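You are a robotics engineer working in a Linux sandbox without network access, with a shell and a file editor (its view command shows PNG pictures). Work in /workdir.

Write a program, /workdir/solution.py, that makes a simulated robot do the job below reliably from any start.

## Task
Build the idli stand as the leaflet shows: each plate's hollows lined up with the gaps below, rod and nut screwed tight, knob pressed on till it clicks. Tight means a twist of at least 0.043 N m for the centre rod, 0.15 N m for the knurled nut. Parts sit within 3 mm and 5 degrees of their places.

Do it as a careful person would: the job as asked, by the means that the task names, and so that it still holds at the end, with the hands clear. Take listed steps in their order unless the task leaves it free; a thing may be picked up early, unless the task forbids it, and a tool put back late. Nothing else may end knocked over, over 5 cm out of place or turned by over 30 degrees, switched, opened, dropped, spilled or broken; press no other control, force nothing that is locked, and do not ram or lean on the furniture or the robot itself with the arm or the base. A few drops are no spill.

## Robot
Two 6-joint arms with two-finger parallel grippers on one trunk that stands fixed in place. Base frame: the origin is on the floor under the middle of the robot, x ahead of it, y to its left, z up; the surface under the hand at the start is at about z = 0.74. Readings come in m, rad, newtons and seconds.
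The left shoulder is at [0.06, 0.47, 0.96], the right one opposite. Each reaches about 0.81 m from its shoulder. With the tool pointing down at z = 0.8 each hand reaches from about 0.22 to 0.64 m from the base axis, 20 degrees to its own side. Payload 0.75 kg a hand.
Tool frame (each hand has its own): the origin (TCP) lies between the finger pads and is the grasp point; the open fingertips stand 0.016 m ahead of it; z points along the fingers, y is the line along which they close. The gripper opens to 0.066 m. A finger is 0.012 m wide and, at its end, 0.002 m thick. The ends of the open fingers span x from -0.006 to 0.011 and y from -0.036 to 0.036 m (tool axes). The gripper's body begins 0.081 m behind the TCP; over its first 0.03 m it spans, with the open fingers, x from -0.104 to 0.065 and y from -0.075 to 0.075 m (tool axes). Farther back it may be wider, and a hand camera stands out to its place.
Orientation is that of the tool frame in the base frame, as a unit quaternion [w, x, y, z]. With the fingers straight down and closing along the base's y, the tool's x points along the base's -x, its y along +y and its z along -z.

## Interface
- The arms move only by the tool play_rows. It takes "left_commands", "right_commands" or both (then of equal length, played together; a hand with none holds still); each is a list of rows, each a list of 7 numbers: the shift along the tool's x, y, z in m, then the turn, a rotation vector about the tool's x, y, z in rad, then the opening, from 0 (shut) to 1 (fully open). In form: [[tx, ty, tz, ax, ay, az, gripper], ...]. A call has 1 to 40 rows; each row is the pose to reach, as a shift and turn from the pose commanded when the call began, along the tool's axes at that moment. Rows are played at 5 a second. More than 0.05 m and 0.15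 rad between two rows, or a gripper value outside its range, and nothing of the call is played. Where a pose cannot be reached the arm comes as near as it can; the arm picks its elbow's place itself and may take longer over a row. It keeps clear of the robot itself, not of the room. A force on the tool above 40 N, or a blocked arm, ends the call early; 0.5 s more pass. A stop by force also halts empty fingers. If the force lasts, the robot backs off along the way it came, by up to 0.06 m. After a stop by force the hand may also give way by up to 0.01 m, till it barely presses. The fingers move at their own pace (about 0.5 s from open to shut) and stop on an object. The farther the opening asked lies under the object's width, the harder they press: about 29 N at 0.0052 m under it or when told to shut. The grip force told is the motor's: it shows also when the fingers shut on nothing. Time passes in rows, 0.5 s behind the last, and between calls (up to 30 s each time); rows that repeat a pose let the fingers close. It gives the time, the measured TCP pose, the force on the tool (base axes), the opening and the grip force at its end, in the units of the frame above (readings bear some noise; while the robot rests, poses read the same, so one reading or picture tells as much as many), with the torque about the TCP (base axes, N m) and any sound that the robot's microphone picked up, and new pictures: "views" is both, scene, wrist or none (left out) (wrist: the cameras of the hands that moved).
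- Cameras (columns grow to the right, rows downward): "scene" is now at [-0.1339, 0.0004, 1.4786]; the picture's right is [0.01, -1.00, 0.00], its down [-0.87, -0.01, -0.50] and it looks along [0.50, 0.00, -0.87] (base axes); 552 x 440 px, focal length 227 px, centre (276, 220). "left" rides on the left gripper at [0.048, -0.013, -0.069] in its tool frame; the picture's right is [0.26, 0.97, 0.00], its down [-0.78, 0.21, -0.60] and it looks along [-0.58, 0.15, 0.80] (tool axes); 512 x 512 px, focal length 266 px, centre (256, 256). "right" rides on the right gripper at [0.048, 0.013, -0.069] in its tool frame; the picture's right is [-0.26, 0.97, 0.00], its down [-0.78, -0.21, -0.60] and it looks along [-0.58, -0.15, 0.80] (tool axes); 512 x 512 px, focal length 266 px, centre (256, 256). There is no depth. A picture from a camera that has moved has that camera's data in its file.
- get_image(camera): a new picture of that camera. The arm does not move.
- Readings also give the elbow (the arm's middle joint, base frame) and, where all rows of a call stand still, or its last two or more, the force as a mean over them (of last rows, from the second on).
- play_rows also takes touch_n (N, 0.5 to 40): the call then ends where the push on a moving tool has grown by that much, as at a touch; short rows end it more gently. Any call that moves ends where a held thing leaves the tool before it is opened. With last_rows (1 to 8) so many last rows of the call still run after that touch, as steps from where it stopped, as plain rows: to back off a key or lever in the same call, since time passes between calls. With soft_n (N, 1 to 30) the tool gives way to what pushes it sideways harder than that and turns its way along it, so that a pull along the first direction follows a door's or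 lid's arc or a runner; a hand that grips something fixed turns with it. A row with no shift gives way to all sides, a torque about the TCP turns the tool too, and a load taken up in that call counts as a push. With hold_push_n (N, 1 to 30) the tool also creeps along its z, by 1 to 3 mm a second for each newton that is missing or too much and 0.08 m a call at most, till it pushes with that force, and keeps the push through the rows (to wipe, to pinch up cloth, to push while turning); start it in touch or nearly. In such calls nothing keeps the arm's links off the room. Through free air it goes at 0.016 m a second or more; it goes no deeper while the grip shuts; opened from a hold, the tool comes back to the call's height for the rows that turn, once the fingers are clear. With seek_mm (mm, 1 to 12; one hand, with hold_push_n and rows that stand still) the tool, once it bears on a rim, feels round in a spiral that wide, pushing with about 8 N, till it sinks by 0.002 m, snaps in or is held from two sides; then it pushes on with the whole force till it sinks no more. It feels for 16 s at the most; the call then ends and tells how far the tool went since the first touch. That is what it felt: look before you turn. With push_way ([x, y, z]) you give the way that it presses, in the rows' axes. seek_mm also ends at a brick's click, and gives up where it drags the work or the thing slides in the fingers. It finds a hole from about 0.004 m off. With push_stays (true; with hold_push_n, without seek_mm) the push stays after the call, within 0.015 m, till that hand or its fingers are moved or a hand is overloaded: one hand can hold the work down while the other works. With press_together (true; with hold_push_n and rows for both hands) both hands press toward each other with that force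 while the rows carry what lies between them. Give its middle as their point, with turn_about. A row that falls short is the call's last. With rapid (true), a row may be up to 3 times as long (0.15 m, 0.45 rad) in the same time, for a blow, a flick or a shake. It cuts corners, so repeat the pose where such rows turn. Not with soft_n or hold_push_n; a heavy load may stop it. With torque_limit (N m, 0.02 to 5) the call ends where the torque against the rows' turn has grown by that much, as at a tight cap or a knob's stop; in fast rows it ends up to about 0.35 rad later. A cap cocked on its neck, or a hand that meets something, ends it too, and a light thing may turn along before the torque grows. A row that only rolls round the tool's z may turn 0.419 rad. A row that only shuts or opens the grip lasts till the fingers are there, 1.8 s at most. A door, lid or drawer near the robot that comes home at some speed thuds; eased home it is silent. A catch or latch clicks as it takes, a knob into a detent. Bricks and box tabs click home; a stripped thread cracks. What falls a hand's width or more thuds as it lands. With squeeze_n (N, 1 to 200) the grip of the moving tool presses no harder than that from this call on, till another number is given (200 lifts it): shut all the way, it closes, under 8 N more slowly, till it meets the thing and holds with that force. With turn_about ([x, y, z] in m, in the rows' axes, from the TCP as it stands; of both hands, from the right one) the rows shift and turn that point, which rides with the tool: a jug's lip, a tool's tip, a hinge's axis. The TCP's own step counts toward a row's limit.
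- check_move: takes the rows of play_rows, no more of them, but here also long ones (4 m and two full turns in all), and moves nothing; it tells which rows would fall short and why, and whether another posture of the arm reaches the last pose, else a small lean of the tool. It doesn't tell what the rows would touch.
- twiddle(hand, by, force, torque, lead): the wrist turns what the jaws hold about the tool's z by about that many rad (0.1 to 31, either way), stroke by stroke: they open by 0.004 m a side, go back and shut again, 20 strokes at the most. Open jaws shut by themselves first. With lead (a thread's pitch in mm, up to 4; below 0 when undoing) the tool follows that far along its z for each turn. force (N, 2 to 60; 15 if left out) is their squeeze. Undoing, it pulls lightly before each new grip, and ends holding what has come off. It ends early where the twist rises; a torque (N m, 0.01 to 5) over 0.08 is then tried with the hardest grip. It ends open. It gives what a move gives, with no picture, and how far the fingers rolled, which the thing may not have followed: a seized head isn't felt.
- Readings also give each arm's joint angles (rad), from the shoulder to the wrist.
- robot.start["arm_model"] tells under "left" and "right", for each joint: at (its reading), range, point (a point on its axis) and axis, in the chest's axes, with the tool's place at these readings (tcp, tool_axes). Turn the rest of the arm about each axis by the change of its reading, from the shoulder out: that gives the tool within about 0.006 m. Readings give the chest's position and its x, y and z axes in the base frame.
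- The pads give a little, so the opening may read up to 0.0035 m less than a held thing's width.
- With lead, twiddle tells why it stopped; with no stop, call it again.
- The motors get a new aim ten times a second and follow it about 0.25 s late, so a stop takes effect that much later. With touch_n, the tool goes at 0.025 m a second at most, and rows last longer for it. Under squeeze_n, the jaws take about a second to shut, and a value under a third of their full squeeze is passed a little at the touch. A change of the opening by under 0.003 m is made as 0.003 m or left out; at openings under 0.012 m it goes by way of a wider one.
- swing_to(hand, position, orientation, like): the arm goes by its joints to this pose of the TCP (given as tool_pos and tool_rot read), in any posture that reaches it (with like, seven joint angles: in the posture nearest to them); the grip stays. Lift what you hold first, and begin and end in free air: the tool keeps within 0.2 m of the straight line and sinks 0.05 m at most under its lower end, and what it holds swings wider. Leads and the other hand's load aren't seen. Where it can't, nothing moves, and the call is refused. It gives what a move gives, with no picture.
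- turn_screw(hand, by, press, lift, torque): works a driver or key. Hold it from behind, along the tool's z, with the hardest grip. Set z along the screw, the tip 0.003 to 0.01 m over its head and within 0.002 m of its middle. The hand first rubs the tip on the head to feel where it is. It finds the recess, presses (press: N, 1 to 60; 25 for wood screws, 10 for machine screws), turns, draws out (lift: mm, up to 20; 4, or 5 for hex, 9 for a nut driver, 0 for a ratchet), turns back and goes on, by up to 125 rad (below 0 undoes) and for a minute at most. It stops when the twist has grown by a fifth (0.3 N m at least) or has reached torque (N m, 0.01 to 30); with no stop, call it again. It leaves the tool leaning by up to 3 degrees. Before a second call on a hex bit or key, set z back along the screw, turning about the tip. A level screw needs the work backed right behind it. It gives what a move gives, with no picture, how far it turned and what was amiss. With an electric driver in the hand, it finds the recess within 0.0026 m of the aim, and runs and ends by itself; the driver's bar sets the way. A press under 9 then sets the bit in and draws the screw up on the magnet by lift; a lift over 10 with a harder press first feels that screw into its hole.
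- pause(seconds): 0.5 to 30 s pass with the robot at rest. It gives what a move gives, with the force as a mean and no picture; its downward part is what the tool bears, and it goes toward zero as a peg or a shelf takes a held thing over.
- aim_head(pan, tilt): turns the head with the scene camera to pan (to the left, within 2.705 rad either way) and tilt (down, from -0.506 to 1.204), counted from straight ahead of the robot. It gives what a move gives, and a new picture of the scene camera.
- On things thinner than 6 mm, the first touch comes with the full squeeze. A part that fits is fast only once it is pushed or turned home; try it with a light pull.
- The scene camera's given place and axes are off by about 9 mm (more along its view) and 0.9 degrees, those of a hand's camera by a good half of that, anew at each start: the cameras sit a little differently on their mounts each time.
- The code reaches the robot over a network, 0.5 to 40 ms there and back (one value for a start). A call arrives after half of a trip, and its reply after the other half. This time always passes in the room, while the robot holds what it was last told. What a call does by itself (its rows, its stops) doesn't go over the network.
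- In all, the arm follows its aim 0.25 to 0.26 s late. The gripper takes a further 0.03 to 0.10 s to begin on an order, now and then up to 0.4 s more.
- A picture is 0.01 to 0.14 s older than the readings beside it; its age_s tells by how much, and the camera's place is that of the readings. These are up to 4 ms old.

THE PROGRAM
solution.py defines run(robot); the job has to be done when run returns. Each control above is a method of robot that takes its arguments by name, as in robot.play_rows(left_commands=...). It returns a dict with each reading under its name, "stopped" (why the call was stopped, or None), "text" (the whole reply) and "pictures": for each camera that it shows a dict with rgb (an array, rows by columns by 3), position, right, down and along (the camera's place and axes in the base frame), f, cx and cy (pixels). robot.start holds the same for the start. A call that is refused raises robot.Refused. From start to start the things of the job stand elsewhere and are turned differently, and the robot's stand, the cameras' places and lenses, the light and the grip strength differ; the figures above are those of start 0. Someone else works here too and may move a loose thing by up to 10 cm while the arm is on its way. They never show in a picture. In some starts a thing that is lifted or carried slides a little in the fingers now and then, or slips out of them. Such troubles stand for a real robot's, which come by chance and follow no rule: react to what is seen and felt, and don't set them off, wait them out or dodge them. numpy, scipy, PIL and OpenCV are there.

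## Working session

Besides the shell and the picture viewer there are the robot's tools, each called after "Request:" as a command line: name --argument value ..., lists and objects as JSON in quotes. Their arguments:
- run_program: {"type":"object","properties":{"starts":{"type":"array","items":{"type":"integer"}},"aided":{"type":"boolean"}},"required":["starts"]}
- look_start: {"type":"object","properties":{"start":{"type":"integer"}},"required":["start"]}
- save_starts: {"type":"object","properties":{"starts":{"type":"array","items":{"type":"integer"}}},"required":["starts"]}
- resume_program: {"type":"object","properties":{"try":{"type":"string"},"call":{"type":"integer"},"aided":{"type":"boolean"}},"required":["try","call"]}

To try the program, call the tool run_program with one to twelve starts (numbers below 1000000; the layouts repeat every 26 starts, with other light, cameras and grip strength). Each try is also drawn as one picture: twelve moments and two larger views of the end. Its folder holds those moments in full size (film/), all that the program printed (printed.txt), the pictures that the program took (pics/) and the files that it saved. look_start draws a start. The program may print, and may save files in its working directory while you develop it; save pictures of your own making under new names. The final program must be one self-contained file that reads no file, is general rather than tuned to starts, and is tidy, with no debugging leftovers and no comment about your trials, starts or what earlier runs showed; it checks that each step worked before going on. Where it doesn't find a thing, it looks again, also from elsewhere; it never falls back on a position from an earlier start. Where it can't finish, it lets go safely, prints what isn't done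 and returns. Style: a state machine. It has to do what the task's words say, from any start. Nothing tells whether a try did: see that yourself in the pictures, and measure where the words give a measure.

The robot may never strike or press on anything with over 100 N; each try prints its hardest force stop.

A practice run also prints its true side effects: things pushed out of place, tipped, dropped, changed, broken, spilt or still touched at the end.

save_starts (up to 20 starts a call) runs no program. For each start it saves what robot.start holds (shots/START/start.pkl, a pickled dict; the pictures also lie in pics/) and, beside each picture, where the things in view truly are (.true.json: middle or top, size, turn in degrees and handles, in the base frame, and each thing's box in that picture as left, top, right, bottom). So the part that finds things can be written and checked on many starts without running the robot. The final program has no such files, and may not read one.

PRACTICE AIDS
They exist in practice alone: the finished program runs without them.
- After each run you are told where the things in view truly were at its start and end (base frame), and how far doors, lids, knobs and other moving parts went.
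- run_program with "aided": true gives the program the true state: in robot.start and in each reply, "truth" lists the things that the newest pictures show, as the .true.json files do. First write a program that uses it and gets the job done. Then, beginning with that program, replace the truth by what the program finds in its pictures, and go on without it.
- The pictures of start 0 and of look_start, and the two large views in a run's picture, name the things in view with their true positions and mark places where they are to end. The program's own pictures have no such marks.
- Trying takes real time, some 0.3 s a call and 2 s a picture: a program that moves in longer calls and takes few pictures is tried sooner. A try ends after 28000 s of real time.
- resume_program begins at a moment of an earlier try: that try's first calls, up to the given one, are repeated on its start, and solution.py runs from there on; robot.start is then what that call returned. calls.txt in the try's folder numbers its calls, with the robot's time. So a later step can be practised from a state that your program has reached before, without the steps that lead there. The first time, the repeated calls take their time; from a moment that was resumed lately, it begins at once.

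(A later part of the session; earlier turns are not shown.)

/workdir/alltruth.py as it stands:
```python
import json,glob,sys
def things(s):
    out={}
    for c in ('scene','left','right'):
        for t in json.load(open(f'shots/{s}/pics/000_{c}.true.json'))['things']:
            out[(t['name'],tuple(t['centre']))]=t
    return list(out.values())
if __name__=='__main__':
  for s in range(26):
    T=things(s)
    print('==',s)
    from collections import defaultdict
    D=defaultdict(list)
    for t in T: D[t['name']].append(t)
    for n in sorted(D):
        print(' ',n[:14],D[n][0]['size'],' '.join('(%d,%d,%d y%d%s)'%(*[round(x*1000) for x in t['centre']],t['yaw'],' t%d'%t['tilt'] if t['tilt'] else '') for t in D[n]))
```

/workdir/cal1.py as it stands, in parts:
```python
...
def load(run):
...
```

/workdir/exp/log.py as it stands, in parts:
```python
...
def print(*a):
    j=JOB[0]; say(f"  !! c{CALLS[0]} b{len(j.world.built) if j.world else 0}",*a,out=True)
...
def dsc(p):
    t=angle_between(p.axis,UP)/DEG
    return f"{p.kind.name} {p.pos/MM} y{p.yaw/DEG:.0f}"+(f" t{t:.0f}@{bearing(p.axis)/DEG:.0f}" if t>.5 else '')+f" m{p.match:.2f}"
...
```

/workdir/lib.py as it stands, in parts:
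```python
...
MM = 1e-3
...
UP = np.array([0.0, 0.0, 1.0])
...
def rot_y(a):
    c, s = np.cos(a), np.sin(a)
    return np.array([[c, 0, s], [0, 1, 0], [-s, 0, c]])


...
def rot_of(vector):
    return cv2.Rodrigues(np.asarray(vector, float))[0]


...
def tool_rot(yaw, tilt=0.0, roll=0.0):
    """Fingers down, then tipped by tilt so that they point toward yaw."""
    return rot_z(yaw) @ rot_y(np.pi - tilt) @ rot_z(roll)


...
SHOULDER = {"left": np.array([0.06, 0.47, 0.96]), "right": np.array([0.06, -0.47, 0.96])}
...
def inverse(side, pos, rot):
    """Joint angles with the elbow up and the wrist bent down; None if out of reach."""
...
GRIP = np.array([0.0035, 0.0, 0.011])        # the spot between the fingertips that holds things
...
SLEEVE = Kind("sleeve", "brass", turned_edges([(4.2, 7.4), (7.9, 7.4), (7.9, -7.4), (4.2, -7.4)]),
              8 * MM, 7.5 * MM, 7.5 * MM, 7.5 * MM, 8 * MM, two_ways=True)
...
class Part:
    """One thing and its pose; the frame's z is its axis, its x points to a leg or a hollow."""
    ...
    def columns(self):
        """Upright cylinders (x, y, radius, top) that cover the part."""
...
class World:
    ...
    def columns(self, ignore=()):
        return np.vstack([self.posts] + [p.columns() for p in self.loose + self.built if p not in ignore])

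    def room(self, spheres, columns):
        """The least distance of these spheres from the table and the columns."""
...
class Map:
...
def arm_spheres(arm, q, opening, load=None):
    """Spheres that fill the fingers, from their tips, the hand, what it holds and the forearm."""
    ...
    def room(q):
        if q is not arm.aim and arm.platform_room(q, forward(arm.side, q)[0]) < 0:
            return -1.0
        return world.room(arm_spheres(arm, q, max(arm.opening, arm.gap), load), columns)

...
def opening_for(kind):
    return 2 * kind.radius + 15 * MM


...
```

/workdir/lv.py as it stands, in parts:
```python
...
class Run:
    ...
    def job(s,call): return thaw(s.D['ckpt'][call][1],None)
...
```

```bash
cd /workdir && cat src/60_job.py
```

```text
# ------------------------------------------------------------ state machine

LEAD = 1.25 * MM                             # of both threads
MOST_TROUBLES, MOST_DETOURS = 7, 16          # in a row, without any headway


class State(Enum):
    CALIBRATE = auto()
    SURVEY = auto()
    CHOOSE = auto()
    EXAMINE = auto()
    PICK = auto()
    SET_DOWN = auto()
    PLANT_ROD = auto()
    THREAD = auto()
    INSPECT = auto()
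    ALIGN = auto()
    SCREW = auto()
    TIGHTEN_ROD = auto()
    TIGHTEN_NUT = auto()
    PRESS = auto()
    RECOVER = auto()
    FINISH = auto()
    DONE = auto()


class Job:
    """The states; each does one step, checks it and names the next."""

    def __init__(self, robot):
        self.robot = robot
        self.arms = [Arm(robot, side) for side in SIDES]
        self.world = self.site = self.plan = self.hold = self.views = None
        self.working = None                  # the arm that is not parked
        self.witness = None                  # the arm that last saw the stand
        self.unchecked = None                # the part that was put on or turned since then
        self.fast = []                       # the parts that have been screwed tight or pressed home
        self.rod_in_socket = True
        self.troubles = self.detours = 0     # since the last headway

    def use(self, arm):
        """Park the other arm, so that only one is over the board."""
        if self.working not in (None, arm):
            travel(self.working, self.world, PARKED)
            arm.sync()
        self.working = arm
        return arm

    def nearest(self, place):
        return min(self.arms, key=lambda arm: flat(place - SHOULDER[arm.side]))

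    def calibrate(self):
        for arm in self.arms:
            arm.sync()
        for arm in self.arms:
            arm.follow(arm.joint_path(arm.aim, PARKED))
        picture = self.robot.get_image(camera="scene")["pictures"]["scene"]
        board = find_board(View(picture, np.array(picture["position"]), camera_axes(picture)))
        self.views = []
        for arm in self.arms:
            for q in SURVEY:
                arm.follow(arm.joint_path(arm.aim, q))
                self.views.append(arm.look())
            arm.follow(arm.joint_path(arm.aim, PARKED))
        board, miss = calibrate(self.views, board)
        self.world = World(board)
        return State.SURVEY

    def tour(self):
        """Pictures of the whole table, each time from somewhat other places."""
        views = []
        for arm in sorted(self.arms, key=lambda arm: arm is not self.working):
            self.use(arm).opening = FULL_OPENING
            for q in SURVEY + RANDOM.uniform(-0.06, 0.06, SURVEY.shape):
                if route(arm, self.world, q):
                    travel(arm, self.world, q)
                    views.append(arm.look())
        return views

    def survey(self):
        """Find the fixtures and every part that is not yet built in."""
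        world = self.world
        views, self.views = self.views or self.tour(), None
        for view in views:
            hide(view, world.built)
        wanted = ORDER[len(world.built):]
        table = Map(world, views)
        known = [part for part in world.loose if part.kind in GREY]
        world.front, world.loose, world.posts = table.table_front(), [], world.posts[:0]
        for kind in (PLATE, FOOT, SOCKET, SLEEVE):
            world.loose += table.sightings(kind, 1 if kind is SOCKET else wanted.count(kind))
        world.posts = table.leaflet()
        greys = table.sightings(NUT, 6)
        world.loose += greys
        world.posts = np.vstack([world.posts, table.pegs()])
        for socket in [part for part in world.loose if part.kind is SOCKET]:
            world.loose.remove(socket)
            world.posts = np.vstack([world.posts, [*socket.pos[:2], SOCKET.radius, socket.pos[2] + SOCKET.above]])
            world.loose += [Part(ROD, at_height(socket.pos, BOARD_Z + ROD.rest))] * self.rod_in_socket
        found = [part for part in known if any(flat(part.pos - guess.pos) < 8 * MM for guess in greys)]
        unknown = [guess for guess in greys if all(flat(part.pos - guess.pos) >= 8 * MM for part in found)]
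        found += self.tell_apart(unknown, [kind for kind in GREY if kind in wanted and all(p.kind is not kind for p in found)])
        world.loose = [part for part in world.loose if part not in greys] + found
        return State.CHOOSE

    def close_looks(self, place):
        """Two close pictures of a place, from different sides."""
        arm = self.use(self.nearest(place))
        first = look_at(arm, self.world, place, 0.15)
        return [first, look_at(arm, self.world, place, 0.15, first)]

    def tell_apart(self, guesses, kinds):
        """Look closely at the small grey things, the likeliest first, till these kinds are among them."""
        fits, best = [], []
        for guess in sorted(guesses[:len(kinds)], key=lambda part: part.pos[1]) + guesses[len(kinds):]:
            if len(best) == len(kinds):
                break
            views = self.close_looks(guess.pos)
            fits.append({kind: locate(self.world, kind, guess.pos, views) for kind in kinds})
            choices = [[fit[kind] for fit, kind in zip(order, kinds) if fit and fit[kind].match > 2 * LEAST_MATCH]
                       for order in itertools.permutations(fits + [None] * (len(kinds) - 1), len(kinds))]
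            best = max(choices, key=lambda parts: sum(part.score for part in parts))
        return best

    def choose(self):
        """Decide what comes next."""
        world, self.detours = self.world, self.detours + 1
        last = world.built[-1].kind if world.built else None
        if last in (ROD, NUT, KNOB) and last not in self.fast:
            return State.PRESS if last is KNOB else State.SCREW
        if last is KNOB:
            return State.FINISH
        if last and abs(self.misturn()) > 2.5 * DEG:
            return State.ALIGN
        self.site = self.site or choose_site(self.arms, world)
        self.plan = clearing_plan(self.arms, world, self.site)
        if self.plan:
            return State.PICK
        kind = ORDER[len(world.built)]
        parts = [part for part in world.loose if part.kind is kind]
        if not parts:
            raise Trouble("no %s is to be seen" % kind.name)
        goal, rise = (self.site, 0.0) if kind is FOOT else seat(world.built, kind)
        self.plan = fetch_plan(self.arms, world, parts, goal, rise, self.site)
        if self.plan is None and all(part.match for part in parts):
            raise Trouble("there is no way to bring the %s" % kind.name)
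        return State.PICK if self.plan else State.EXAMINE

    def examine(self):
        """Look closely at the wanted parts; they may lie otherwise than it seemed from afar."""
        for part in self.world.loose:
            if part.kind is ORDER[len(self.world.built)] and not part.match:
                self.sight(part, self.close_looks(at_height(part.pos, min(part.pos[2], BOARD_Z + 0.02))))
        return State.CHOOSE

    def see_stand(self, arm, view=None):
        """Take the stand's place and turn from its topmost wide part. A plate may also have turned on the rod."""
        world = self.world
        wide = [part for part in world.built if part.kind.period][-1]
        view = view or look_at(arm, world, wide.pos, 0.21)
        seen = search([Part(wide.kind, wide.pos, rot) for rot in TURNS], [view], [0.008, 0.008, 0, 0, 0, 0.05], 2000)
        seen = polish(seen, [view], [0.003, 0.003, 0.4 * MM, 0, 0, 0.1])
        if seen.match < LEAST_MATCH:
            raise Trouble("the stand is not where it was")
        turn = wrap(seen.yaw - wide.yaw, wide.kind.period)
        alone = wide.kind is PLATE and flat(seen.pos - wide.pos) < 6 * MM and (wide is self.unchecked or abs(turn) > 3 * DEG)
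        for part in world.built:
            part.pos = at_height(seen.pos, part.pos[2])
            part.rot = rot_z(turn) @ part.rot if part is wide or not alone else part.rot
        self.witness, self.unchecked = arm, None
        return seen

    def sight(self, part, views):
        """Take the part's pose from these pictures; the newest has to show it. A rod stands where its socket is."""
        socketed = part.kind is ROD and self.rod_in_socket
        views = views[:1] if socketed else views
        seen = locate(self.world, SOCKET if socketed else part.kind, part.pos, views)
        part.match = rated(seen, views[-1:]).match
        if part.match < LEAST_MATCH:
            raise Trouble("the %s is not where it was" % part.kind.name)
        part.pos, part.rot = (at_height(seen.pos, part.pos[2]), part.rot) if socketed else (seen.pos, seen.rot)

    def replan(self):
        """The same move, with the grasp fitted to the part's newest pose; None if it doesn't do any more."""
        old, arm, world = self.plan, self.plan.arm, self.world
        options = grasps(arm, world, old.part)
        for option in options:
            option.cost += 0.7 * np.linalg.norm(vector_of(old.rot.T @ option.rot))
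        plan = cheapest(world, options, old.goals, old.rise)
        if plan is not None:
            plan.final, self.plan = old.final, plan
        return plan

    def pick(self):
        """Look at the part from afar and from just over it, take it and lift it."""
        world, part, arm = self.world, self.plan.part, self.use(self.plan.arm)
        if world.built and self.plan.final and self.witness is not arm:
            self.see_stand(arm)
        low = at_height(part.pos, min(part.pos[2], BOARD_Z + 0.02))
        views = [look_at(arm, world, low, {PLATE: 0.21, FOOT: 0.21, ROD: 0.26}.get(part.kind, 0.15))]
        for _ in range(4):
            self.sight(part, views)
            plan = self.replan()
            if plan is None:
                if len(views) > 1:
                    return State.CHOOSE
                views.append(look_at(arm, world, low, 0.17, views[0]))
                continue
            hover = plan.pos + (HOVER + 15 * MM * (part.kind is ROD)) * UP
            if np.linalg.norm(hover - arm.pos) < 15 * MM and np.linalg.norm(vector_of(arm.rot.T @ plan.rot)) < 0.3:
                break
            arm.opening = opening_for(part.kind) + 20 * MM
            go_to(arm, world, hover, plan.rot)
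            views = views[:2] + [arm.look()]
        else:
            raise Trouble("the pose of the %s is unclear" % part.kind.name)
        self.hold = close_on(arm, part, plan.pos, plan.rot)
        world.loose.remove(part)
        self.rod_in_socket &= part.kind is not ROD
        arm.heard = ""
        arm.line(arm.pos + HOVER * UP, arm.rot, step=0.01)
        check_hold(arm, part.kind)
        if not plan.final or part.kind is FOOT:
            return State.SET_DOWN
        return State.PLANT_ROD if part.kind is ROD else State.THREAD

    def bring(self, goals, rise):
        """Carry the held part to that far over the handiest of the goals, and see how it is held.

        Gives this goal and the picture.
        """
        arm, kind = self.plan.arm, self.hold.kind
        _, goal = placing(arm, self.world, self.hold, goals, rise)
        if goal is None:
            raise Trouble("there is no way to place the %s" % kind.name)
        pos, rot = tool_for(self.hold, goal)
        pos = pos + rise * UP
        if kind is ROD and self.plan.final:
            pos = pos + between_legs(self.world.built[0], pos + rot @ arm.mount[0], goal.pos + (rise - 0.13) * UP)
        go_to(arm, self.world, pos, rot, self.hold)
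        check_hold(arm, kind)
        view = arm.look()
        self.hold = seen_hold(self.hold, view)
        return goal, view

    def set_down(self):
        """Put the held part on the board."""
        arm = self.plan.arm
        goal, _ = self.bring(self.plan.goals, HOVER)
        pos, rot = tool_for(self.hold, goal)
        arm.line(pos + 6 * MM * UP, rot, step=0.012)
        arm.settle(pos + 5 * MM * UP, rot, within=(2 * MM,) * 3)
        lower(arm, pos - 2 * MM * UP, rot, step=3 * MM)
        check_hold(arm, goal.kind)
        goal.pos = at_height(arm.point(self.hold.pos), goal.pos[2])
        self.hold = None
        (self.world.built if self.plan.final else self.world.loose).append(goal)
        let_go(arm)
        return State.INSPECT if self.plan.final else State.CHOOSE

    def foot_hangs(self, arm, view):
        """Whether the picture shows the foot on the held rod's stud rather than on the board."""
        foot, rod = self.world.built[0], carried(self.hold, arm.pos, arm.rot)
        hide(view, [rod], 0)
        down, up = (search([Part(FOOT, pos, foot.rot)], [view], [0.006, 0.006, 0.001, 0.03, 0.03, 0.1], 1200)
                    for pos in (foot.pos, rod.pos - rod.axis * (ROD.below + FOOT.above)))
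        return up.score > down.score and up.match > LEAST_MATCH

    def plant_rod(self):
        """Set the rod's stud into the foot; it has caught when the foot rises with it."""
        arm, world, foot = self.plan.arm, self.world, self.world.built[0]
        for aim in np.vstack([np.zeros(3), aims(4, 2 * MM)]):
            goal, view = self.bring(turned(seat(world.built, ROD)[0]), HOVER)
            if not self.foot_hangs(arm, view):
                self.see_stand(arm, view)
                goal.pos = at_height(foot.pos, goal.pos[2]) + aim
                pos, rot = tool_for(self.hold, goal)
                arm.line(at_height(pos, arm.pos[2] - 3 * MM), rot, step=0.012)
                lower(arm, pos + 8 * MM * UP, rot, step=6 * MM)
                lower(arm, pos - 8 * MM * UP, rot, step=3 * MM)
                self.hold.pos -= self.hold.axis * (arm.pos[2] - pos[2])
                arm.line(arm.pos + 20 * MM * UP, rot, step=0.006)
                check_hold(arm, ROD)
                if not self.foot_hangs(arm, arm.look()):
                    continue
            pos, rot = tool_for(self.hold, goal)
            lower(arm, pos - 1 * MM * UP, rot, step=5 * MM)
            self.hold = None
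            world.built.append(goal)
            let_go(arm)
            return State.SCREW
        raise Trouble("the rod doesn't catch in the foot")

    def thread(self):
        """Lower the held part over the rod's tip till it is felt to sit where it belongs."""
        arm, world, kind = self.plan.arm, self.world, self.hold.kind
        target, rise = seat(world.built, kind)
        for aim in aims(3, 2.5 * MM):
            goal, _ = self.bring(turned(target), rise + 25 * MM)
            pos, rot = tool_for(self.hold, goal)
            seated = slide_on(arm, pos + aim, rot, rise)
            check_hold(arm, kind)
            if seated:
                self.hold, self.unchecked = None, goal
                world.built.append(goal)
                let_go(arm)
                return State.INSPECT
            arm.line(pos + (rise + 25 * MM) * UP, rot, step=0.008)
        raise Trouble("the %s doesn't go down the rod" % kind.name)

    def inspect(self):
        """Look at the stand with its newest part."""
        self.see_stand(self.working)
        return State.CHOOSE

    def misturn(self):
        """How far the top plate has to turn to lie right, as long as it is free to."""
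        built = self.world.built
        if built[-1].kind not in (PLATE, SLEEVE):
            return 0.0
        level = len(built) - 1 - (built[-1].kind is SLEEVE)
        return wrap(seat(built[:level], PLATE)[0].yaw - built[level].yaw, PLATE.period)

    def align(self):
        """Turn the top plate on the rod till its hollows lie over the gaps below."""
        world, plate = self.world, [part for part in self.world.built if part.kind is PLATE][-1]
        goal = Part(PLATE, plate.pos, rot_z(self.misturn()) @ plate.rot)
        plan = cheapest(world, [plan for arm in self.arms for plan in grasps(arm, world, plate)], [goal])
        if plan is None:
            raise Trouble("there is no way to turn the plate")
        arm = self.use(plan.arm)
        if self.witness is not arm:
            self.see_stand(arm)
            return State.CHOOSE
        arm.opening, self.unchecked = opening_for(PLATE), plate
        go_to(arm, world, plan.pos + HOVER * UP, plan.rot)
        pos, rot = tool_for(close_on(arm, plate, plan.pos, plan.rot), goal)
        arm.line(arm.pos + 5 * MM * UP, arm.rot)
        arm.line(pos + 5 * MM * UP, rot, step=0.01)
        lower(arm, pos - 2 * MM * UP, rot, step=3 * MM)
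        plate.rot = goal.rot
        let_go(arm)
        return State.INSPECT

    def screw(self):
        """Run the rod or the nut down its thread, stroke by stroke."""
        world, part = self.world, self.world.built[-1]
        arm = self.use(self.nearest(part.pos))
        if self.witness is not arm or part.kind is ROD:
            self.see_stand(arm)
        home = seat(world.built[:-1], part.kind)[0].pos[2] - THREAD_RUN
        pos, rot = from_above(arm, part)
        arm.opening = 2 * part.kind.radius + 10 * MM
        go_to(arm, world, at_height(pos, BOARD_Z + ROD_TOP + 28 * MM), rot)
        arm.line(pos + 3 * MM * UP, rot, step=0.008)
        tight = False
        while part.pos[2] - home > LEAD / 10 and not tight:
            turn, tight = stroke(arm, part, min((part.pos[2] - home) / LEAD * 2 * np.pi, 2 * STROKE), FAST_STEP)
            part.pos[2] -= turn / (2 * np.pi) * LEAD
        if part.pos[2] - home > 2 * LEAD:
            raise Trouble("the %s jams before it is home" % part.kind.name)
        part.pos[2] = home
        return State.TIGHTEN_ROD if part.kind is ROD else State.TIGHTEN_NUT

    def tighten_rod(self):
        """Turn the rod by its collar till it is tight, and on to its stop, so that the nut can't drag it round later."""
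        world, rod, arm = self.world, self.world.built[-1], self.working
        let_go(arm)
        for _ in range(2):
            self.see_stand(arm)
            collar = Part(COLLAR, at_height(rod.pos, BOARD_Z + COLLAR_TOP - 3 * MM))
            plan = collar_grasp(arm, world, collar)
            arm.opening = opening_for(COLLAR)
            go_to(arm, world, plan.pos + HOVER * UP, plan.rot)
            close_on(arm, collar, plan.pos, plan.rot)
            tight = swivel(arm, collar.pos, COLLAR_TURN - 0.15, torque_limit=TIGHT[ROD] + TWIST_MARGIN)
            if tight:
                swivel(arm, collar.pos, 0.15)
                self.fast.append(ROD)
            let_go(arm)
            if tight:
                return State.INSPECT
        rod.pos[2] += LEAD
        raise Trouble("the rod doesn't get tight")

    def tighten_nut(self):
        """Turn the nut on slowly, till two strokes have ended at the twist that is asked for."""
        nut, arm = self.world.built[-1], self.working
        tight_strokes = 0
        for _ in range(5):
            tight_strokes += stroke(arm, nut, 39 * SLOW_STEP, SLOW_STEP)[1]
            if tight_strokes == 2:
                self.fast.append(NUT)
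                let_go(arm)
                return State.INSPECT
        nut.pos[2] += LEAD
        raise Trouble("the nut doesn't get tight")

    def press(self):
        """Push on the knob with the shut fingers, harder and harder till it is heard to snap home."""
        knob = self.world.built[-1]
        arm = self.use(self.nearest(knob.pos))
        if self.witness is not arm:
            self.see_stand(arm)
        rot = tool_rot(bearing(knob.pos - SHOULDER[arm.side]), 0.3)
        pos = knob.pos + KNOB.above * UP - rot @ FINGER_END
        arm.opening = 0
        go_to(arm, self.world, pos + 25 * MM * UP, rot)
        arm.line(pos + 6 * MM * UP, rot, step=0.008)
        arm.settle(pos + 4 * MM * UP, rot, within=(1 * MM,) * 3)
        lower(arm, pos - 5 * MM * UP, rot)
        touching = arm.q.copy()
        for force in (12, 16, 20, 24, 28):
            arm.bear_down(force, touching)
            if "snap" in arm.heard + self.plan.arm.heard:
                self.fast.append(KNOB)
                let_go(arm)
                arm.opening = FULL_OPENING
                return State.CHOOSE
        raise Trouble("the knob doesn't click")

    def recover(self):
        """Draw back, put down what is still in the fingers, or else look at everything afresh."""
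        arm, world = self.working, self.world
        self.witness = None
        if world is None:
            return State.CALIBRATE
        if self.hold and holds(arm, self.hold.kind):
            part = carried(self.hold, arm.pos, arm.rot)
            over_stand = len(world.built) > 1 and flat(part.pos - world.built[0].pos) < 0.02
            rise = BOARD_Z + (ROD_TOP if over_stand else 0.03) + part.kind.rest + 15 * MM - part.pos[2]
            if rise > 0:
                arm.line(arm.pos + rise * UP, arm.rot, step=0.008)
            if part.kind is ROD and self.plan.final:
                return State.PLANT_ROD
            self.plan = way_down(world, self.plan, self.hold, self.site)
            return State.SET_DOWN
        self.hold = None
        if arm is not None:
            let_go(arm)
        return State.SURVEY

    def finish(self):
        """Put down what is still held, take the hands out of the way, and tell what is left undone."""
        built = self.world.built if self.world else []
        undone = [part.kind.name + " not made fast" for part in built if part.kind in (ROD, NUT, KNOB) and part.kind not in self.fast]
        undone += [kind.name + " not put on" for kind in ORDER[len(built):]]
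        if undone:
            print("Not done:", ", ".join(undone))
        arm = self.working
        if arm and not arm.opening:
            with contextlib.suppress(Trouble, self.robot.Refused):
                lower(arm, at_height(arm.pos, BOARD_Z + 0.015), arm.rot, step=6 * MM)
            with contextlib.suppress(Trouble, self.robot.Refused):
                let_go(arm)
        if arm:
            with contextlib.suppress(Trouble, self.robot.Refused):
                travel(arm, self.world, PARKED)
        return State.DONE

    def headway(self):
        return len(self.world.built) + len(self.fast) if self.world else 0

    def run(self, state=State.CALIBRATE):
        while state is not State.DONE:
            before = self.headway()
            try:
                state = getattr(self, state.name.lower())()
            except (Trouble, self.robot.Refused) as trouble:
                print("%s: %s" % (state.name, trouble))
                self.troubles, state = self.troubles + 1, State.RECOVER
            if self.headway() > before:
                self.troubles = self.detours = 0
            if (self.troubles > MOST_TROUBLES or self.detours > MOST_DETOURS) and state is not State.DONE:
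                state = State.FINISH


def run(robot):
    Job(robot).run()
```

```bash
cd /workdir && cat exp/log.py; cat lv.py; cat sim.py; cat build.py
```

```text
# ---- dev harness
import resource,pickle,io,base64,traceback,sys,time
np.set_printoptions(precision=1,suppress=True,linewidth=190)
CALLS=[0]; NPIC=[0]; LOGV=[]; CKPT={}; JOB=[None]; G=globals(); LOGF=open('log.txt','w',buffering=1)
_print=print
def say(*a,out=False):
    t=' '.join(str(x) for x in a); LOGF.write(t+'\n')
    if out: _print(t)
def print(*a):
    j=JOB[0]; say(f"  !! c{CALLS[0]} b{len(j.world.built) if j.world else 0}",*a,out=True)
class Wrap:
    def __init__(s,r): s.r=r; s.start=r.start; s.Refused=r.Refused; s.last=r.start
    def __getattr__(s,n):
        f=getattr(s.r,n)
        def g(**k):
            if CALLS[0]>1400: say('CALL CAP',out=True); raise Halt
            CALLS[0]+=1; r=f(**k); s.last=r if 'clock' in r else s.last
            x=' / '.join(l for l in r['text'].splitlines() if not l.startswith(('left','right','chest','head','clock','stops so')))
            if x or r['stopped']: say('      >>',x[:300])
            return r
        return g
class Pk(pickle.Pickler):
    def persistent_id(s,o):
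        if isinstance(o,Wrap): return 'robot'
        if isinstance(o,Kind): return o.name.upper()
        if isinstance(o,type) and G.get(o.__name__) is o: return o.__name__
        if isinstance(o,dict) and 'clock' in o: return 'reply'
        if isinstance(o,View): return 'none'
def freeze(o):
    b=io.BytesIO(); Pk(b).dump(o); return b.getvalue()
def thaw(b,robot):
    u=pickle.Unpickler(io.BytesIO(b)); u.persistent_load=lambda n:{'robot':robot,'reply':robot and robot.start,'none':None}[n] if n.islower() else G[n]; return u.load()
def dsc(p):
    t=angle_between(p.axis,UP)/DEG
    return f"{p.kind.name} {p.pos/MM} y{p.yaw/DEG:.0f}"+(f" t{t:.0f}@{bearing(p.axis)/DEG:.0f}" if t>.5 else '')+f" m{p.match:.2f}"
def pitch_of(h): return np.arctan2(-h.rot[0,2],-h.rot[2,2])
def after(owner,name,f):
    get,put=(G.get,G.__setitem__) if owner is None else (lambda n:getattr(owner,n),lambda n,v:setattr(owner,n,v))
    try: old=get(name)
    except AttributeError: return
    if old is None: return
    def new(*a,**k):
        r=old(*a,**k); f(r,*a,**k); return r
    put(name,new)
def tru(r,near=None):
    for t in r.get('truth') or []:
        if near is None or flat(np.array(t['centre'])-near)<.04 and 'board' not in t['name']: say('        T',t['name'][-6:],(np.array(t['centre'])/MM).round().astype(int),t['yaw'],t['tilt'],t['foot_top_z'])
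def _look(v,a):
    j=JOB[0]; LOGV.append(dict(n=NPIC[0],side=a.side,q=v.q,f=v.f,gap=a.gap,state=j.state_name,job=freeze(j),truth=a.reply.get('truth'),call=CALLS[0])); say('    pic',NPIC[0],a.side[0]); NPIC[0]+=1
after(Arm,'look',_look)
def ft(a): return f"F{np.array(a.reply.get(a.side+'_mean force',a.reply[a.side+'_wrist_force']))} Tz{a.reply[a.side+'_ft_torque'][2]:.2f} gap{a.gap/MM:.1f} fg{a.reply[a.side+'_finger_force']}"
STEPS=[]
after(Arm,'line',lambda r,a,pos,rot,**k:k.get('free',True) or STEPS.append('%.0f:%.0f/%.0f'%(a.pos[2]/MM,(a.pos[2]-pos[2])/MM,a.push)))
after(None,'lower',lambda r,a,pos,rot,*x,**k:(say('    lower z%.1f'%(pos[2]/MM),r,(a.pos-pos)/MM,*STEPS),STEPS.clear()))
after(None,'seen_hold',lambda r,h,v:say('    hold',r.pos/MM,'by',(r.pos-h.pos)/MM,vector_of(r.rot@h.rot.T)/DEG,'m%.2f'%r.match,err(carried(r,v.arm.pos,v.arm.rot),v.arm.reply)))
after(Arm,'settle',lambda r,a,pos,rot,**k:say('    settle',r/MM,'%.1fdeg'%(np.linalg.norm(vector_of(rot@a.rot.T))/DEG)))
after(Arm,'grip',lambda r,a,o,**k:say('    grip %.0f z%.1f'%(o/MM,a.pos[2]/MM),ft(a)))
after(None,'swivel',lambda r,a,c,s,**k:say('    swivel',s,r,a.pos/MM,ft(a)))
after(Arm,'roll',lambda r,a,o,*x,**k:o>0 and say('    roll %.2f -> %.2f'%(o,a.rolled),a.pos/MM,ft(a)))
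after(None,'travel',lambda r,a,w,q,*k:say('    travel miss',(a.pos-a.pose_at(q)[0])/MM) if np.linalg.norm(a.pos-a.pose_at(q)[0])>.005 else None)
def err(p,reply):
    T=[t for t in reply.get('truth') or [] if p.kind.name in t['name'] and not (p.kind is ROD and 'board' in t['name'])]
    if not T: return ''
    def c(t): return np.array(t['centre'])+(.0135*heading((t['yaw']+90)*DEG) if p.kind is FOOT else 0)
    t=min(T,key=lambda t:np.linalg.norm((c(t)-p.pos+[0,0,.006*(p.kind is PLATE)])*[1,1,.5]))
    y=f" dy{wrap(p.yaw/DEG-t['yaw']-(90 if p.kind is PLATE else -90),120):.0f}" if p.kind.period else ''
    return f" ERR {((p.pos-c(t))/MM)[:2]}{y} tt{t['tilt']} z{t['foot_top_z']}"
after(Job,'sight',lambda r,j,p,v,*k:say('    saw',dsc(p),err(p,v[-1].arm.reply)))
after(Job,'see_stand',lambda r,j,a,*x,**k:(say('    stand',dsc(r),err(r,a.reply),'mis%.1f'%(j.misturn()/DEG)),VERBOSE and tru(a.reply,r.pos)))
after(Job,'choose',lambda r,j:j.plan and say('    plan',j.plan.arm.side,dsc(j.plan.part),'pitch %.2f cost %.1f'%(pitch_of(j.plan.hold),j.plan.cost),'' if j.plan.final else 'aside '+dsc(j.plan.goal)))
after(None,'calibrate',lambda r,*a:say('    calibrated',r[0]/MM,'%.2f'%r[1]))
after(Job,'survey',lambda r,j:[say('    found',dsc(p)) for p in j.world.loose])
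VERBOSE=False; RESUME=None; STOP=lambda j,s:False
def dump(): pickle.dump(dict(views=LOGV,ckpt=CKPT),open('log.pkl','wb'))
class Halt(BaseException): pass
def hook(name):
    old=getattr(Job,name)
    def new(j):
        j.state_name=name; n=len(j.world.built) if j.world else 0
        CKPT[CALLS[0]]=CKPT.get(CALLS[0]) or (name,freeze(j)); say(f"{j.robot.last['clock']:.0f}s call {CALLS[0]} {name.upper()} built {n}")
        if name=='choose': dump()
        if STOP(j,name): raise Halt
        return old(j)
    setattr(Job,name,new)
def run(robot):
    for s in State:
        if hasattr(Job,s.name.lower()) and s.name!='DONE': hook(s.name.lower())
    robot=Wrap(robot); t0=time.process_time()
    try:
        if RESUME:
            CALLS[0]=RESUME[0]; JOB[0]=j=thaw(base64.b64decode(RESUME[2]),robot)
            for a in j.arms: a.note(robot.start)
            G.get('PREP',lambda j:None)(j)
            j.run(State[RESUME[1].upper()])
        else: JOB[0]=j=Job(robot); j.state_name=''; j.run()
    except Halt: pass
    except Exception: say(traceback.format_exc()[-700:],out=True)
    say('END built',len(j.world.built) if j.world else 0,'calls',CALLS[0],'pics',NPIC[0],'clock %.0f cpu %.0f mem %d'%(robot.last['clock'],time.process_time()-t0,resource.getrusage(0).ru_maxrss//1024),out=True)
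    dump()
exec(open('/workdir/dv.py').read())
import io,base64
_s=open('/workdir/exp/log.py').read(); G=globals()
exec(_s[_s.index('def thaw'):_s.index('def after')])
class Run:
    def __init__(s,run):
        s.R='/workdir/runs/'+run+'/'; s.D=pickle.load(open(s.R+'log.pkl','rb')); s.E=s.D['views']
        F=[f for f in sorted(glob.glob(s.R+'pics/*.png'),key=lambda f:int(f.split('/')[-1].split('_')[0])) if 'scene' not in f and '/000_' not in f]
        s.F=F[len(F)-len(s.E):]
    def job(s,call): return thaw(s.D['ckpt'][call][1],None)
    def __getitem__(s,n):
        e=s.E[n]; j=thaw(e['job'],None); a=j.arms[SIDES.index(e['side'])]; assert e['side'] in s.F[n]
        v=View(dict(rgb=cv2.imread(s.F[n])[...,::-1].copy(),f=e['f'],cx=256,cy=256),*a.camera_at(e['q']))
        v.arm,v.q,v.job,v.e,v.gap,v.tag=a,e['q'],j,e,e['gap'],str(n); v.hidden=finger_mask(v,e['gap']); v.tool=a.pose_at(v.q); return v
    def tour(s,first=0):
        j=thaw(s.E[first+16]['job'],None); V=[s[n] for n in range(first,first+16)]
        for v in V: v.arm=j.arms[SIDES.index(v.arm.side)]; v.pos,v.axes=v.arm.camera_at(v.q); v.hidden=finger_mask(v)
        return V
def circ(p,r,z,n=24): return p.pos+(ring(n)*r*MM+UP*z*MM)@p.rot.T
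from dv import *
from alltruth import things
PEG=np.array([(-.065,.185),(-.107,.235),(-.1,-.13),(-.1,-.18),(-.1,-.23),(.01,-.2),(.09,-.18)])
def mk(s):
    T=things(s); b=[t for t in T if 'board' in t['name']][0]; W=World(np.array([*b['centre'][:2],(b['yaw']+90)*DEG])); B=at_height(W.board,0)
    for t in T:
        if t is b: continue
        k=[k for n,k in KN.items() if n in t['name']][0]; c=np.array(t['centre']); y=t['yaw']*DEG
        p=Part(k,at_height(c,t['foot_top_z'][1]-k.above),rot_z(y+np.pi/2*(k is PLATE)-np.pi/2*(k is FOOT)))
        if k is FOOT: p.pos+=.0135*heading(y+np.pi/2)
        if t['tilt']:
            d=c-B; out=np.array([np.sign(d[0]),0,0]) if abs(d[0])-.17>abs(d[1])-.43 else np.array([0,np.sign(d[1]),0])
            p.rot=rot_of(np.cross(UP,out)*t['tilt']*DEG)@p.rot; p.pos[2]=c[2]+.008*(k is PLATE)
            if k is KNOB: p.pos[2]=.747
        W.loose.append(p)
    if not any(p.kind is WASHER for p in W.loose): W.loose.append(Part(WASHER,B+[0,-.135,.763]))
    W.posts=np.array([[*(B[:2]+p),.004,PEG_TOP] for p in PEG]+[[*(B[:2]+[-.1,.125]),.018,.77]]+[[max(.79,B[0]+.25),y,.02,1.03] for y in np.arange(-.1,.4,.02)])
    A=[]
    for h,sg in (('left',-1),('right',1)):
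        M=np.array([[-.256*sg,.9667,0],[-.7753,-.2053*sg,-.5972],[-.5773,-.1532*sg,.8021]])
        a=fakearm(h,(np.zeros(6),np.zeros(6),(np.array([.0478,.0128*sg,-.0686]),M))); a.aim=PARKED.copy(); A.append(a)
    return W,A
def pitch(h): return np.arctan2(-h.rot[0,2],-h.rot[2,2])
def do(W,plan,rise=0):
    a=plan.arm; h=plan.hold; txt=f" {plan.part.kind.name[:2]}{a.side[0].upper()}{pitch(h):.1f}/{plan.cost:.1f}"+('' if plan.final else '*')
    a.opening=a.gap=.066; q=a.joints_for(plan.pos+HOVER*UP,plan.rot)
    if route(a,W,q) is None: txt+='!r1'
    a.aim=q; W.loose.remove(plan.part); a.opening=a.gap=2*h.kind.radius
    pos,rot=tool_for(h,plan.goal); q=a.joints_for(pos+(rise+HOVER)*UP,rot); sp=h.spheres()
    if route(a,W,q,np.c_[h.pos+sp[:,:3]@h.rot.T,sp[:,3]]) is None: txt+='!r2'
    a.aim=q; (W.built if plan.final else W.loose).append(plan.goal); return txt
def sim(s):
    W,A=mk(s); t0=time.time(); foot=[p for p in W.loose if p.kind is FOOT][0]
    site=choose_site(A,W); line=f"{s} site{(site.pos[:2]*1e3).round().astype(int)} {[round(flat(site.pos-SHOULDER[h]),2).item() for h in SIDES]}"
    for _ in range(8):
        plan=clearing_plan(A,W,site)
        if not plan: break
        line+=do(W,plan)
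    if any(crowds(p,site) for p in W.loose): line+=' NOCLEAR'
    line+=' |'
    for kind in ORDER:
        parts=[p for p in W.loose if p.kind is kind]
        goal,rise=(site,0) if kind is FOOT else seat(W.built,kind)
        if not parts: line+=' -'; W.built.append(goal); continue
        for _ in range(4):
            plan=fetch_plan(A,W,[p for p in W.loose if p.kind is kind],goal,rise,site)
            if plan is None: line+=' FAIL'+kind.name; W.built.append(goal); break
            line+=do(W,plan,rise*plan.final)
            if plan.final: break
        else: W.built.append(goal)
        if kind is ROD:
            W.built[1].pos[2]-=.008; a=min(A,key=lambda a:flat(site.pos-SHOULDER[a.side]))
            try: p=collar_grasp(a,W,Part(COLLAR,at_height(site.pos,.787))); line+=' col%.1f/%.1f'%(pitch(p.hold),p.cost)
            except Trouble: line+=' FAILcollar'
    print(line,f'{time.time()-t0:.0f}s',flush=True)
if __name__=='__main__':
    for s in eval(sys.argv[1]): sim(s)
#!/usr/bin/env python3
import sys,glob
files=sorted(glob.glob('/workdir/src/*.py'))
s=''.join(open(f).read() for f in files).rstrip()+'\n'
open('/workdir/lib.py','w').write(s)
for a in sys.argv[1:]: s+='\n\n'+open('/workdir/exp/'+a+'.py').read()
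open('/workdir/solution.py','w').write(s)
compile(s,'solution.py','exec'); print(len(s.splitlines()),'lines')
```

```bash
cd /workdir && ls runs/045_start7 runs/045_start7/film | head -50; tail -5 runs/045_start7/calls.txt; cat runs/045_start7/printed.txt; du -sh runs; df -h . | tail -1; cat dv.py | head -60; cat ed.py
```

```text
runs/045_start7:
calls.txt
film
film.png
log.pkl
log.txt
pics
printed.txt
solution.py

runs/045_start7/film:
00_0s.png
01_41s.png
02_104s.png
03_160s.png
04_263s.png
05_371s.png
06_573s.png
07_791s.png
08_974s.png
09_1141s.png
10_1414s.png
11_1601s.png
894 1592.6 s play_rows
895 1593.5 s play_rows
896 1594.9 s play_rows
897 1596.4 s play_rows
898 1601.2 s play_rows
  !! c600 b10 THREAD: the plate doesn't sit where it belongs
END built 15 calls 898 pics 101 clock 1601 cpu 160 mem 202
2.1G	runs
/dev/vda        252G  3.6G   78G   5% /
exec(open('/workdir/lib.py').read())
import pickle,glob,sys,time
np.set_printoptions(precision=2,suppress=True,linewidth=170)
KN={'foot':FOOT,'rod':ROD,'plate':PLATE,'sleeve':SLEEVE,'washer':WASHER,'nut':NUT,'knob':KNOB}
import os
def fakearm(side,c):
    a=Arm.__new__(Arm); a.side=side; a.base_error=np.zeros(6); a.note=lambda r:None; a.reply=None; a.opening=a.gap=.066; a.body=np.vstack([[.051,.013*(1 if side=="right" else -1),-.082,.02],HAND_BODY])
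    if isinstance(c,dict): a.__dict__.update(c)
    else: a.offsets,a.mount_error,a.mount=c[:3]
    return a
def calof(a): return {k:getattr(a,k) for k in ('offsets','base_error','mount_error','mount','gains')}
def loadv(run,recal=False):
    R=glob.glob('/workdir/runs/'+run+'*/log.pkl')[0][:-7]
    D=pickle.load(open(R+'log.pkl','rb')); out=[]; D['s']=int(R.split('start')[-1][:-1]); D['R']=R
    if os.path.exists(R+'recal.pkl') and not recal: D['cal'],D['board']=pickle.load(open(R+'recal.pkl','rb'))
    D['A']={h:fakearm(h,c) for h,c in D['cal'].items()}
    F=[f for f in sorted(glob.glob(R+'pics/*.png'),key=lambda f:int(f.split('/')[-1].split('_')[0])) if 'scene' not in f and '/000_' not in f]
    for e in D['views']:
        if e['rgb'] is None: e['rgb']=cv2.imread(F[e['n']])[...,::-1].copy(); assert e['side'] in F[e['n']]
        v=View(dict(rgb=e['rgb'],f=e['f'],cx=256,cy=256),e['pos'],e['axes']); v.tag=e['tag']; v.side=e['side']; v.q=e['q']; v.gap=e['gap']; v.e=e; v.arm=D['A'][v.side]; out.append(v)
    if recal:
        for a in D['A'].values(): a.offsets,a.base_error,a.mount_error=np.zeros((3,6))
        for v in out: v.pos,v.axes=v.arm.camera_at(v.q)
        D['board'],res=calibrate(out[:16],D['board']*[1,1,0]+[.02,-.02,0]); print(run,'miss',round(res,3),D['board']*1e3,*[a.base_error[:5]*1e3 for a in D['A'].values()])
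        pickle.dump(({h:calof(a) for h,a in D['A'].items()},D['board']),open(R+'recal.pkl','wb'))
    for v in out:
        if not hasattr(v.arm,'fingers'): v.arm.fingers=finger_mask(v)
        v.pos,v.axes=v.arm.camera_at(v.q); v.hidden=v.arm.fingers; v.tool=v.arm.pose_at(v.q)
    return out,D
def show(v,p,half=None,size=250,label='',**kw):
    px,n,L,st=outline(p.kind,v,p.pos[None],p.rot[None]); px,L,st=px[0],L[0],st[0]
    return crop(v,p.pos,half or p.kind.extent*1.25+.008,size,label or f'{v.tag} {p.match:.2f}',[px[(L>0)&(abs(st)>.5)],px[(L>0)&(abs(st)<=.5)]],**kw)
def rect(v,c,ex,ey,hw,hh,px,grid=5,label=''):
    a=np.arange(-hw,hw,1/px)+.5/px; b=np.arange(-hh,hh,1/px)+.5/px
    X=np.array(c)+(a[None,:,None]*ex-b[:,None,None]*ey)*1e-3
    im=sample(v.rgb,v.project(X)); im=(255*(im/255.)**.7).astype(np.uint8)[...,::-1].copy()
    for i in range(-(hw//grid)*grid,hw,grid):
        for j in range(-(hh//grid)*grid,hh,grid):
            cv2.circle(im,(int((i+hw)*px),int((j+hh)*px)),1 if (i or j) else 2,(0,0,255) if (i and j) else (0,255,255),-1)
    cv2.putText(im,label,(3,12),0,.45,(0,255,255),1)
    return im
def top(v,c,hw,px,grid=5,label=''): return rect(v,c,np.array([0,-1.,0]),np.array([1.,0,0]),hw,hw,px,grid,label)
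def side(v,c,hw,hh,px,grid=5,label=''):
    d=unit(at_height(np.array(c)-v.pos,0)); return rect(v,c,np.cross(d,UP),UP,hw,hh,px,grid,label)
def crop(v,c,half,size=250,label='',pts=(),img=None,gamma=.7):
    u=v.project(np.array(c,float)); h=half*v.f/((np.array(c)-v.pos)@v.axes[2]); k=size/2/h
    src=(255*np.clip(v.colours()/230.,0,1)**gamma) if img is None else img
    M=np.array([[k,0,size/2-k*(u[0]-.5)-.5],[0,k,size/2-k*(u[1]-.5)-.5]])
    im=np.clip(cv2.warpAffine(src.astype(np.float32),M,(size,size),flags=cv2.INTER_CUBIC),0,255).astype(np.uint8)
    im=(np.dstack([im]*3) if im.ndim==2 else im[...,::-1]).copy()
    for P,col in zip(pts,[(0,0,255),(0,255,255),(255,0,0),(255,0,255)]):
        P=np.asarray(P)
        if not len(P): continue
        for p in ((v.project(P) if P.shape[-1]==3 else P)-u)*k+size/2: cv2.circle(im,(int(p[0]*4-2),int(p[1]*4-2)),3,col,-1,cv2.LINE_AA,2)
    cv2.putText(im,label,(3,12),0,.42,(0,255,255),1); return im
def mont(ims,cols,name='a'):
    H=max(i.shape[0] for i in ims);W=max(i.shape[1] for i in ims); M=np.zeros(((len(ims)+cols-1)//cols*H,min(cols,len(ims))*W,3),np.uint8)
    for k,i in enumerate(ims): M[k//cols*H:k//cols*H+i.shape[0],k%cols*W:k%cols*W+i.shape[1]]=i
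    cv2.imwrite('/workdir/view/'+name+'.png',M)
def plot(series,W=380,H=300,label='',lim=None):
def sub(p,*pairs):
    import glob
    p=glob.glob('/workdir/src/'+p+'*')[0] if p[0].isdigit() else '/workdir/'+p; s=open(p).read()
    for a,b in zip(pairs[::2],pairs[1::2]):
        assert s.count(a)==1,(a,s.count(a)); s=s.replace(a,b)
    open(p,'w').write(s)
def redo(p,name,new):
    """replace a def (or method) by name"""
    import glob,re
    p=glob.glob('/workdir/src/'+p+'*')[0]; L=open(p).read().split('\n')
    k=[i for i,l in enumerate(L) if re.match(r'\s*def '+name+r'\(',l)]; assert len(k)==1,(name,k); k=k[0]; ind=len(L[k])-len(L[k].lstrip()); e=k+1
    while e<len(L) and (not L[e].strip() or len(L[e])-len(L[e].lstrip())>ind): e+=1
    while not L[e-1].strip(): e-=1
    L[k:e]=new.strip('\n').split('\n') if new else []; open(p,'w').write('\n'.join(L))
```

```bash
cd /workdir && python3 - <<'E'
import pickle
D=pickle.load(open('runs/045_start7/log.pkl','rb'))
for t in D['views'][-1]['truth']: print(t)
E
```

```text
{'name': 'three-legged stand foot', 'centre': [0.428, -0.137, 0.766], 'size': [0.128, 0.111, 0.028], 'yaw': -60.0, 'tilt': 0, 'foot_top_z': [0.752, 0.78]}
{'name': 'idli plate', 'centre': [0.439, -0.131, 0.847], 'size': [0.146, 0.146, 0.024], 'yaw': -60.0, 'tilt': 0, 'foot_top_z': [0.835, 0.859]}
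{'name': 'idli plate', 'centre': [0.439, -0.131, 0.903], 'size': [0.146, 0.146, 0.024], 'yaw': 179.0, 'tilt': 0, 'foot_top_z': [0.891, 0.915]}
{'name': 'idli plate', 'centre': [0.438, -0.132, 0.791], 'size': [0.146, 0.146, 0.024], 'yaw': -60.0, 'tilt': 0, 'foot_top_z': [0.779, 0.803]}
{'name': 'idli plate', 'centre': [0.439, -0.132, 0.819], 'size': [0.146, 0.146, 0.024], 'yaw': -120.0, 'tilt': 0, 'foot_top_z': [0.807, 0.831]}
{'name': 'idli plate', 'centre': [0.439, -0.131, 0.875], 'size': [0.146, 0.146, 0.024], 'yaw': -1.0, 'tilt': 0, 'foot_top_z': [0.863, 0.887]}
{'name': 'centre rod', 'centre': [0.439, -0.131, 0.865], 'size': [0.019, 0.019, 0.185], 'yaw': -113.0, 'tilt': 0, 'foot_top_z': [0.772, 0.957]}
{'name': 'knurled nut', 'centre': [0.439, -0.131, 0.938], 'size': [0.028, 0.028, 0.012], 'yaw': -154.0, 'tilt': 0, 'foot_top_z': [0.932, 0.944]}
{'name': 'black lifting knob', 'centre': [0.438, -0.131, 0.961], 'size': [0.03, 0.03, 0.027], 'yaw': 36.0, 'tilt': 0, 'foot_top_z': [0.948, 0.975]}
{'name': 'green work board', 'centre': [0.445, -0.1, 0.755], 'size': [0.86, 0.34, 0.03], 'yaw': -90.0, 'tilt': 0, 'foot_top_z': [0.74, 0.77]}
{'name': 'idli stand leaflet', 'centre': [0.804, 0.029, 0.873], 'size': [0.42, 0.193, 0.265], 'yaw': -107.0, 'tilt': 0, 'foot_top_z': [0.74, 1.005]}
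```

```bash
cd /workdir && export OMP_NUM_THREADS=1 && ./build.py log >/dev/null && tail -30 runs/045_start3/log.txt | cut -c1-200 && cat > t1.py <<'E'
from lv import *
R=Run('045_start3'); calls=sorted(R.D['ckpt']); j=R.job(calls[-2])
for p in j.world.loose: print(dsc(p))
print(j.world.board)
T=[t for e in R.E for t in e['truth'] or [] if 'sleeve' in t['name'] and t['centre'][0]>.66]; print(T[-1])
a=j.arms[1]; W=j.world
p=Part(SLEEVE,[.676,-.113,.748],rot_y(np.pi/2))
cols=W.columns(ignore=[q for q in W.loose if q.kind is SLEEVE])
print(a.offsets,a.base_error)
for skew in (0,.15,.3):
  for tilt in (.6,.7,.8,.9,1.0):
    out=[]
    for h in (1.5,3,4.5,6):
        rot=tool_rot(skew,tilt); pos=p.pos+h*MM*UP-rot@GRIP
        tl=rot_of(a.base_error[3:]); sh=SHOULDER[a.side]
        q=inverse(a.side,(pos-sh-a.base_error[:3])@tl+sh,tl.T@rot)
        if q is None: continue
        q=q-a.offsets; S=arm_spheres(a,q,opening_for(SLEEVE))
        out.append([round(W.room(S[k:k+2],cols)/MM,1) for k in (0,2,4,6)]+[round(W.room(S[8:],cols)/MM,1)])
    if out: print(skew,tilt,q,out)
E
python3 t1.py
```

```text
    found knob [ 380.  -222.   772.4] y-0 m0.42
1773s call 907 CHOOSE built 11
  !! c907 b11 CHOOSE: there is no way to bring the sleeve
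1773s call 907 RECOVER built 11
1781s call 909 SURVEY built 11
    pic 179 r
    pic 180 r
    pic 181 r
    pic 182 r
    pic 183 r
    pic 184 r
    pic 185 r
    pic 186 r
    pic 187 l
    pic 188 l
    pic 189 l
    pic 190 l
    pic 191 l
    pic 192 l
    pic 193 l
    pic 194 l
    found sleeve [ 676.2 -114.6  747.4] y0 m0.00
    found washer [ 498.2 -241.6  763.1] y-0 m0.74
    found nut [ 563.  -210.8  759.4] y-0 m0.76
    found knob [ 380.  -222.   772.4] y-0 m0.42
1865s call 945 CHOOSE built 11
  !! c945 b11 CHOOSE: there is no way to bring the sleeve
1865s call 945 FINISH built 11
  !! c945 b11 Not done: sleeve not put on, washer not put on, nut not put on, knob not put on
END built 11 calls 946 pics 195 clock 1875 cpu 182 mem 201
sleeve [ 676.18 -114.62  747.4 ] y0 m0.00
washer [ 498.25 -241.62  763.07] y-0 m0.74
nut [ 562.96 -210.83  759.37] y-0 m0.76
knob [ 379.98 -221.96  772.39] y-0 m0.42
[ 0.5  -0.11  0.01]
{'name': 'spacer sleeve', 'centre': [0.676, -0.113, 0.748], 'size': [0.016, 0.015, 0.015], 'yaw': 91.0, 'tilt': 90, 'foot_top_z': [0.74, 0.755]}
[ 0.   -0.   -0.01 -0.    0.01  0.01] [-0.    0.    0.   -0.    0.01  0.  ]
0 0.7 [ 0.63  1.33  0.43 -0.53  0.85  0.87] [[4.8, 0.8, 9.9, 23.3, 18.0], [5.5, 2.2, 11.4, 24.8, 19.5], [5.5, 3.6, 12.9, 26.3, 21.0], [5.8, 5.0, 14.4, 27.8, 22.5]]
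0 0.8 [ 0.65  1.24  0.66 -0.74  0.69  1.08] [[4.9, -0.3, 8.2, 19.8, 8.2], [5.5, 1.2, 9.7, 21.3, 9.7], [5.5, 2.6, 11.2, 22.8, 11.2], [5.7, 4.1, 12.7, 24.3, 12.7]]
0 0.9 [ 0.66  1.21  0.78 -0.99  0.61  1.33] [[4.9, -1.3, 6.1, 15.9, -1.9], [5.4, 0.2, 7.6, 17.4, -0.4], [5.5, 1.6, 9.1, 18.9, 1.1], [5.7, 3.1, 10.6, 20.4, 2.6]]
0 1.0 [ 0.68  1.2   0.86 -1.26  0.58  1.6 ] [[4.9, -2.4, 3.8, 11.5, -12.2], [5.4, -0.9, 5.3, 13.0, -10.7], [5.4, 0.6, 6.8, 14.5, -9.2], [5.7, 2.1, 8.3, 16.0, -7.7]]
0.15 0.7 [ 0.61  1.23  0.64 -0.47  0.68  0.72] [[3.3, 0.1, 9.9, 23.3, 18.0], [3.3, 1.6, 11.4, 24.8, 19.5], [3.4, 3.1, 12.9, 26.3, 21.0], [3.7, 4.6, 14.4, 27.8, 22.5]]
0.15 0.8 [ 0.62  1.17  0.81 -0.69  0.52  0.95] [[3.3, -0.6, 8.2, 19.8, 8.2], [3.3, 0.9, 9.7, 21.3, 9.7], [3.3, 2.4, 11.2, 22.8, 11.2], [3.6, 3.9, 12.7, 24.3, 12.7]]
0.15 0.9 [ 0.63  1.15  0.92 -1.02  0.43  1.27] [[3.3, -1.5, 6.1, 15.9, -1.9], [3.3, 0.0, 7.6, 17.4, -0.4], [3.3, 1.5, 9.1, 18.9, 1.1], [3.6, 3.0, 10.6, 20.4, 2.6]]
0.15 1.0 [ 0.64  1.14  0.99 -1.41  0.41  1.66] [[3.2, -2.4, 3.8, 11.5, -12.2], [3.2, -0.9, 5.3, 13.0, -10.7], [3.3, 0.6, 6.8, 14.5, -9.2], [3.6, 2.1, 8.3, 16.0, -7.7]]
0.3 0.6 [ 0.57  1.28  0.48 -0.21  0.8   0.36] [[0.8, 0.6, 11.4, 26.2, 27.4], [0.8, 2.1, 12.9, 27.7, 28.9], [0.8, 3.6, 14.4, 29.2, 30.4], [1.2, 5.1, 15.9, 30.7, 31.9]]
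0.3 0.7 [ 0.57  1.18  0.74 -0.33  0.56  0.48] [[0.8, 0.1, 9.9, 23.3, 18.0], [0.8, 1.6, 11.4, 24.8, 19.5], [0.8, 3.1, 12.9, 26.3, 21.0], [1.2, 4.6, 14.4, 27.8, 22.5]]
0.3 0.8 [ 0.58  1.13  0.89 -0.55  0.39  0.7 ] [[0.7, -0.6, 8.2, 19.8, 8.2], [0.7, 0.9, 9.7, 21.3, 9.7], [0.8, 2.4, 11.2, 22.8, 11.2], [1.2, 3.9, 12.7, 24.3, 12.7]]
0.3 0.9 [ 0.59  1.11  1.   -0.96  0.27  1.12] [[0.7, -1.5, 6.1, 15.9, -1.9], [0.7, 0.0, 7.6, 17.4, -0.4], [0.8, 1.5, 9.1, 18.9, 1.1], [1.2, 3.0, 10.6, 20.4, 2.6]]
0.3 1.0 [ 0.6   1.1   1.08 -1.61  0.24  1.77] [[0.7, -2.4, 3.8, 11.5, -12.2], [0.7, -0.9, 5.3, 13.0, -10.7], [0.7, 0.6, 6.8, 14.5, -9.2], [1.1, 2.1, 8.3, 16.0, -7.7]]
```

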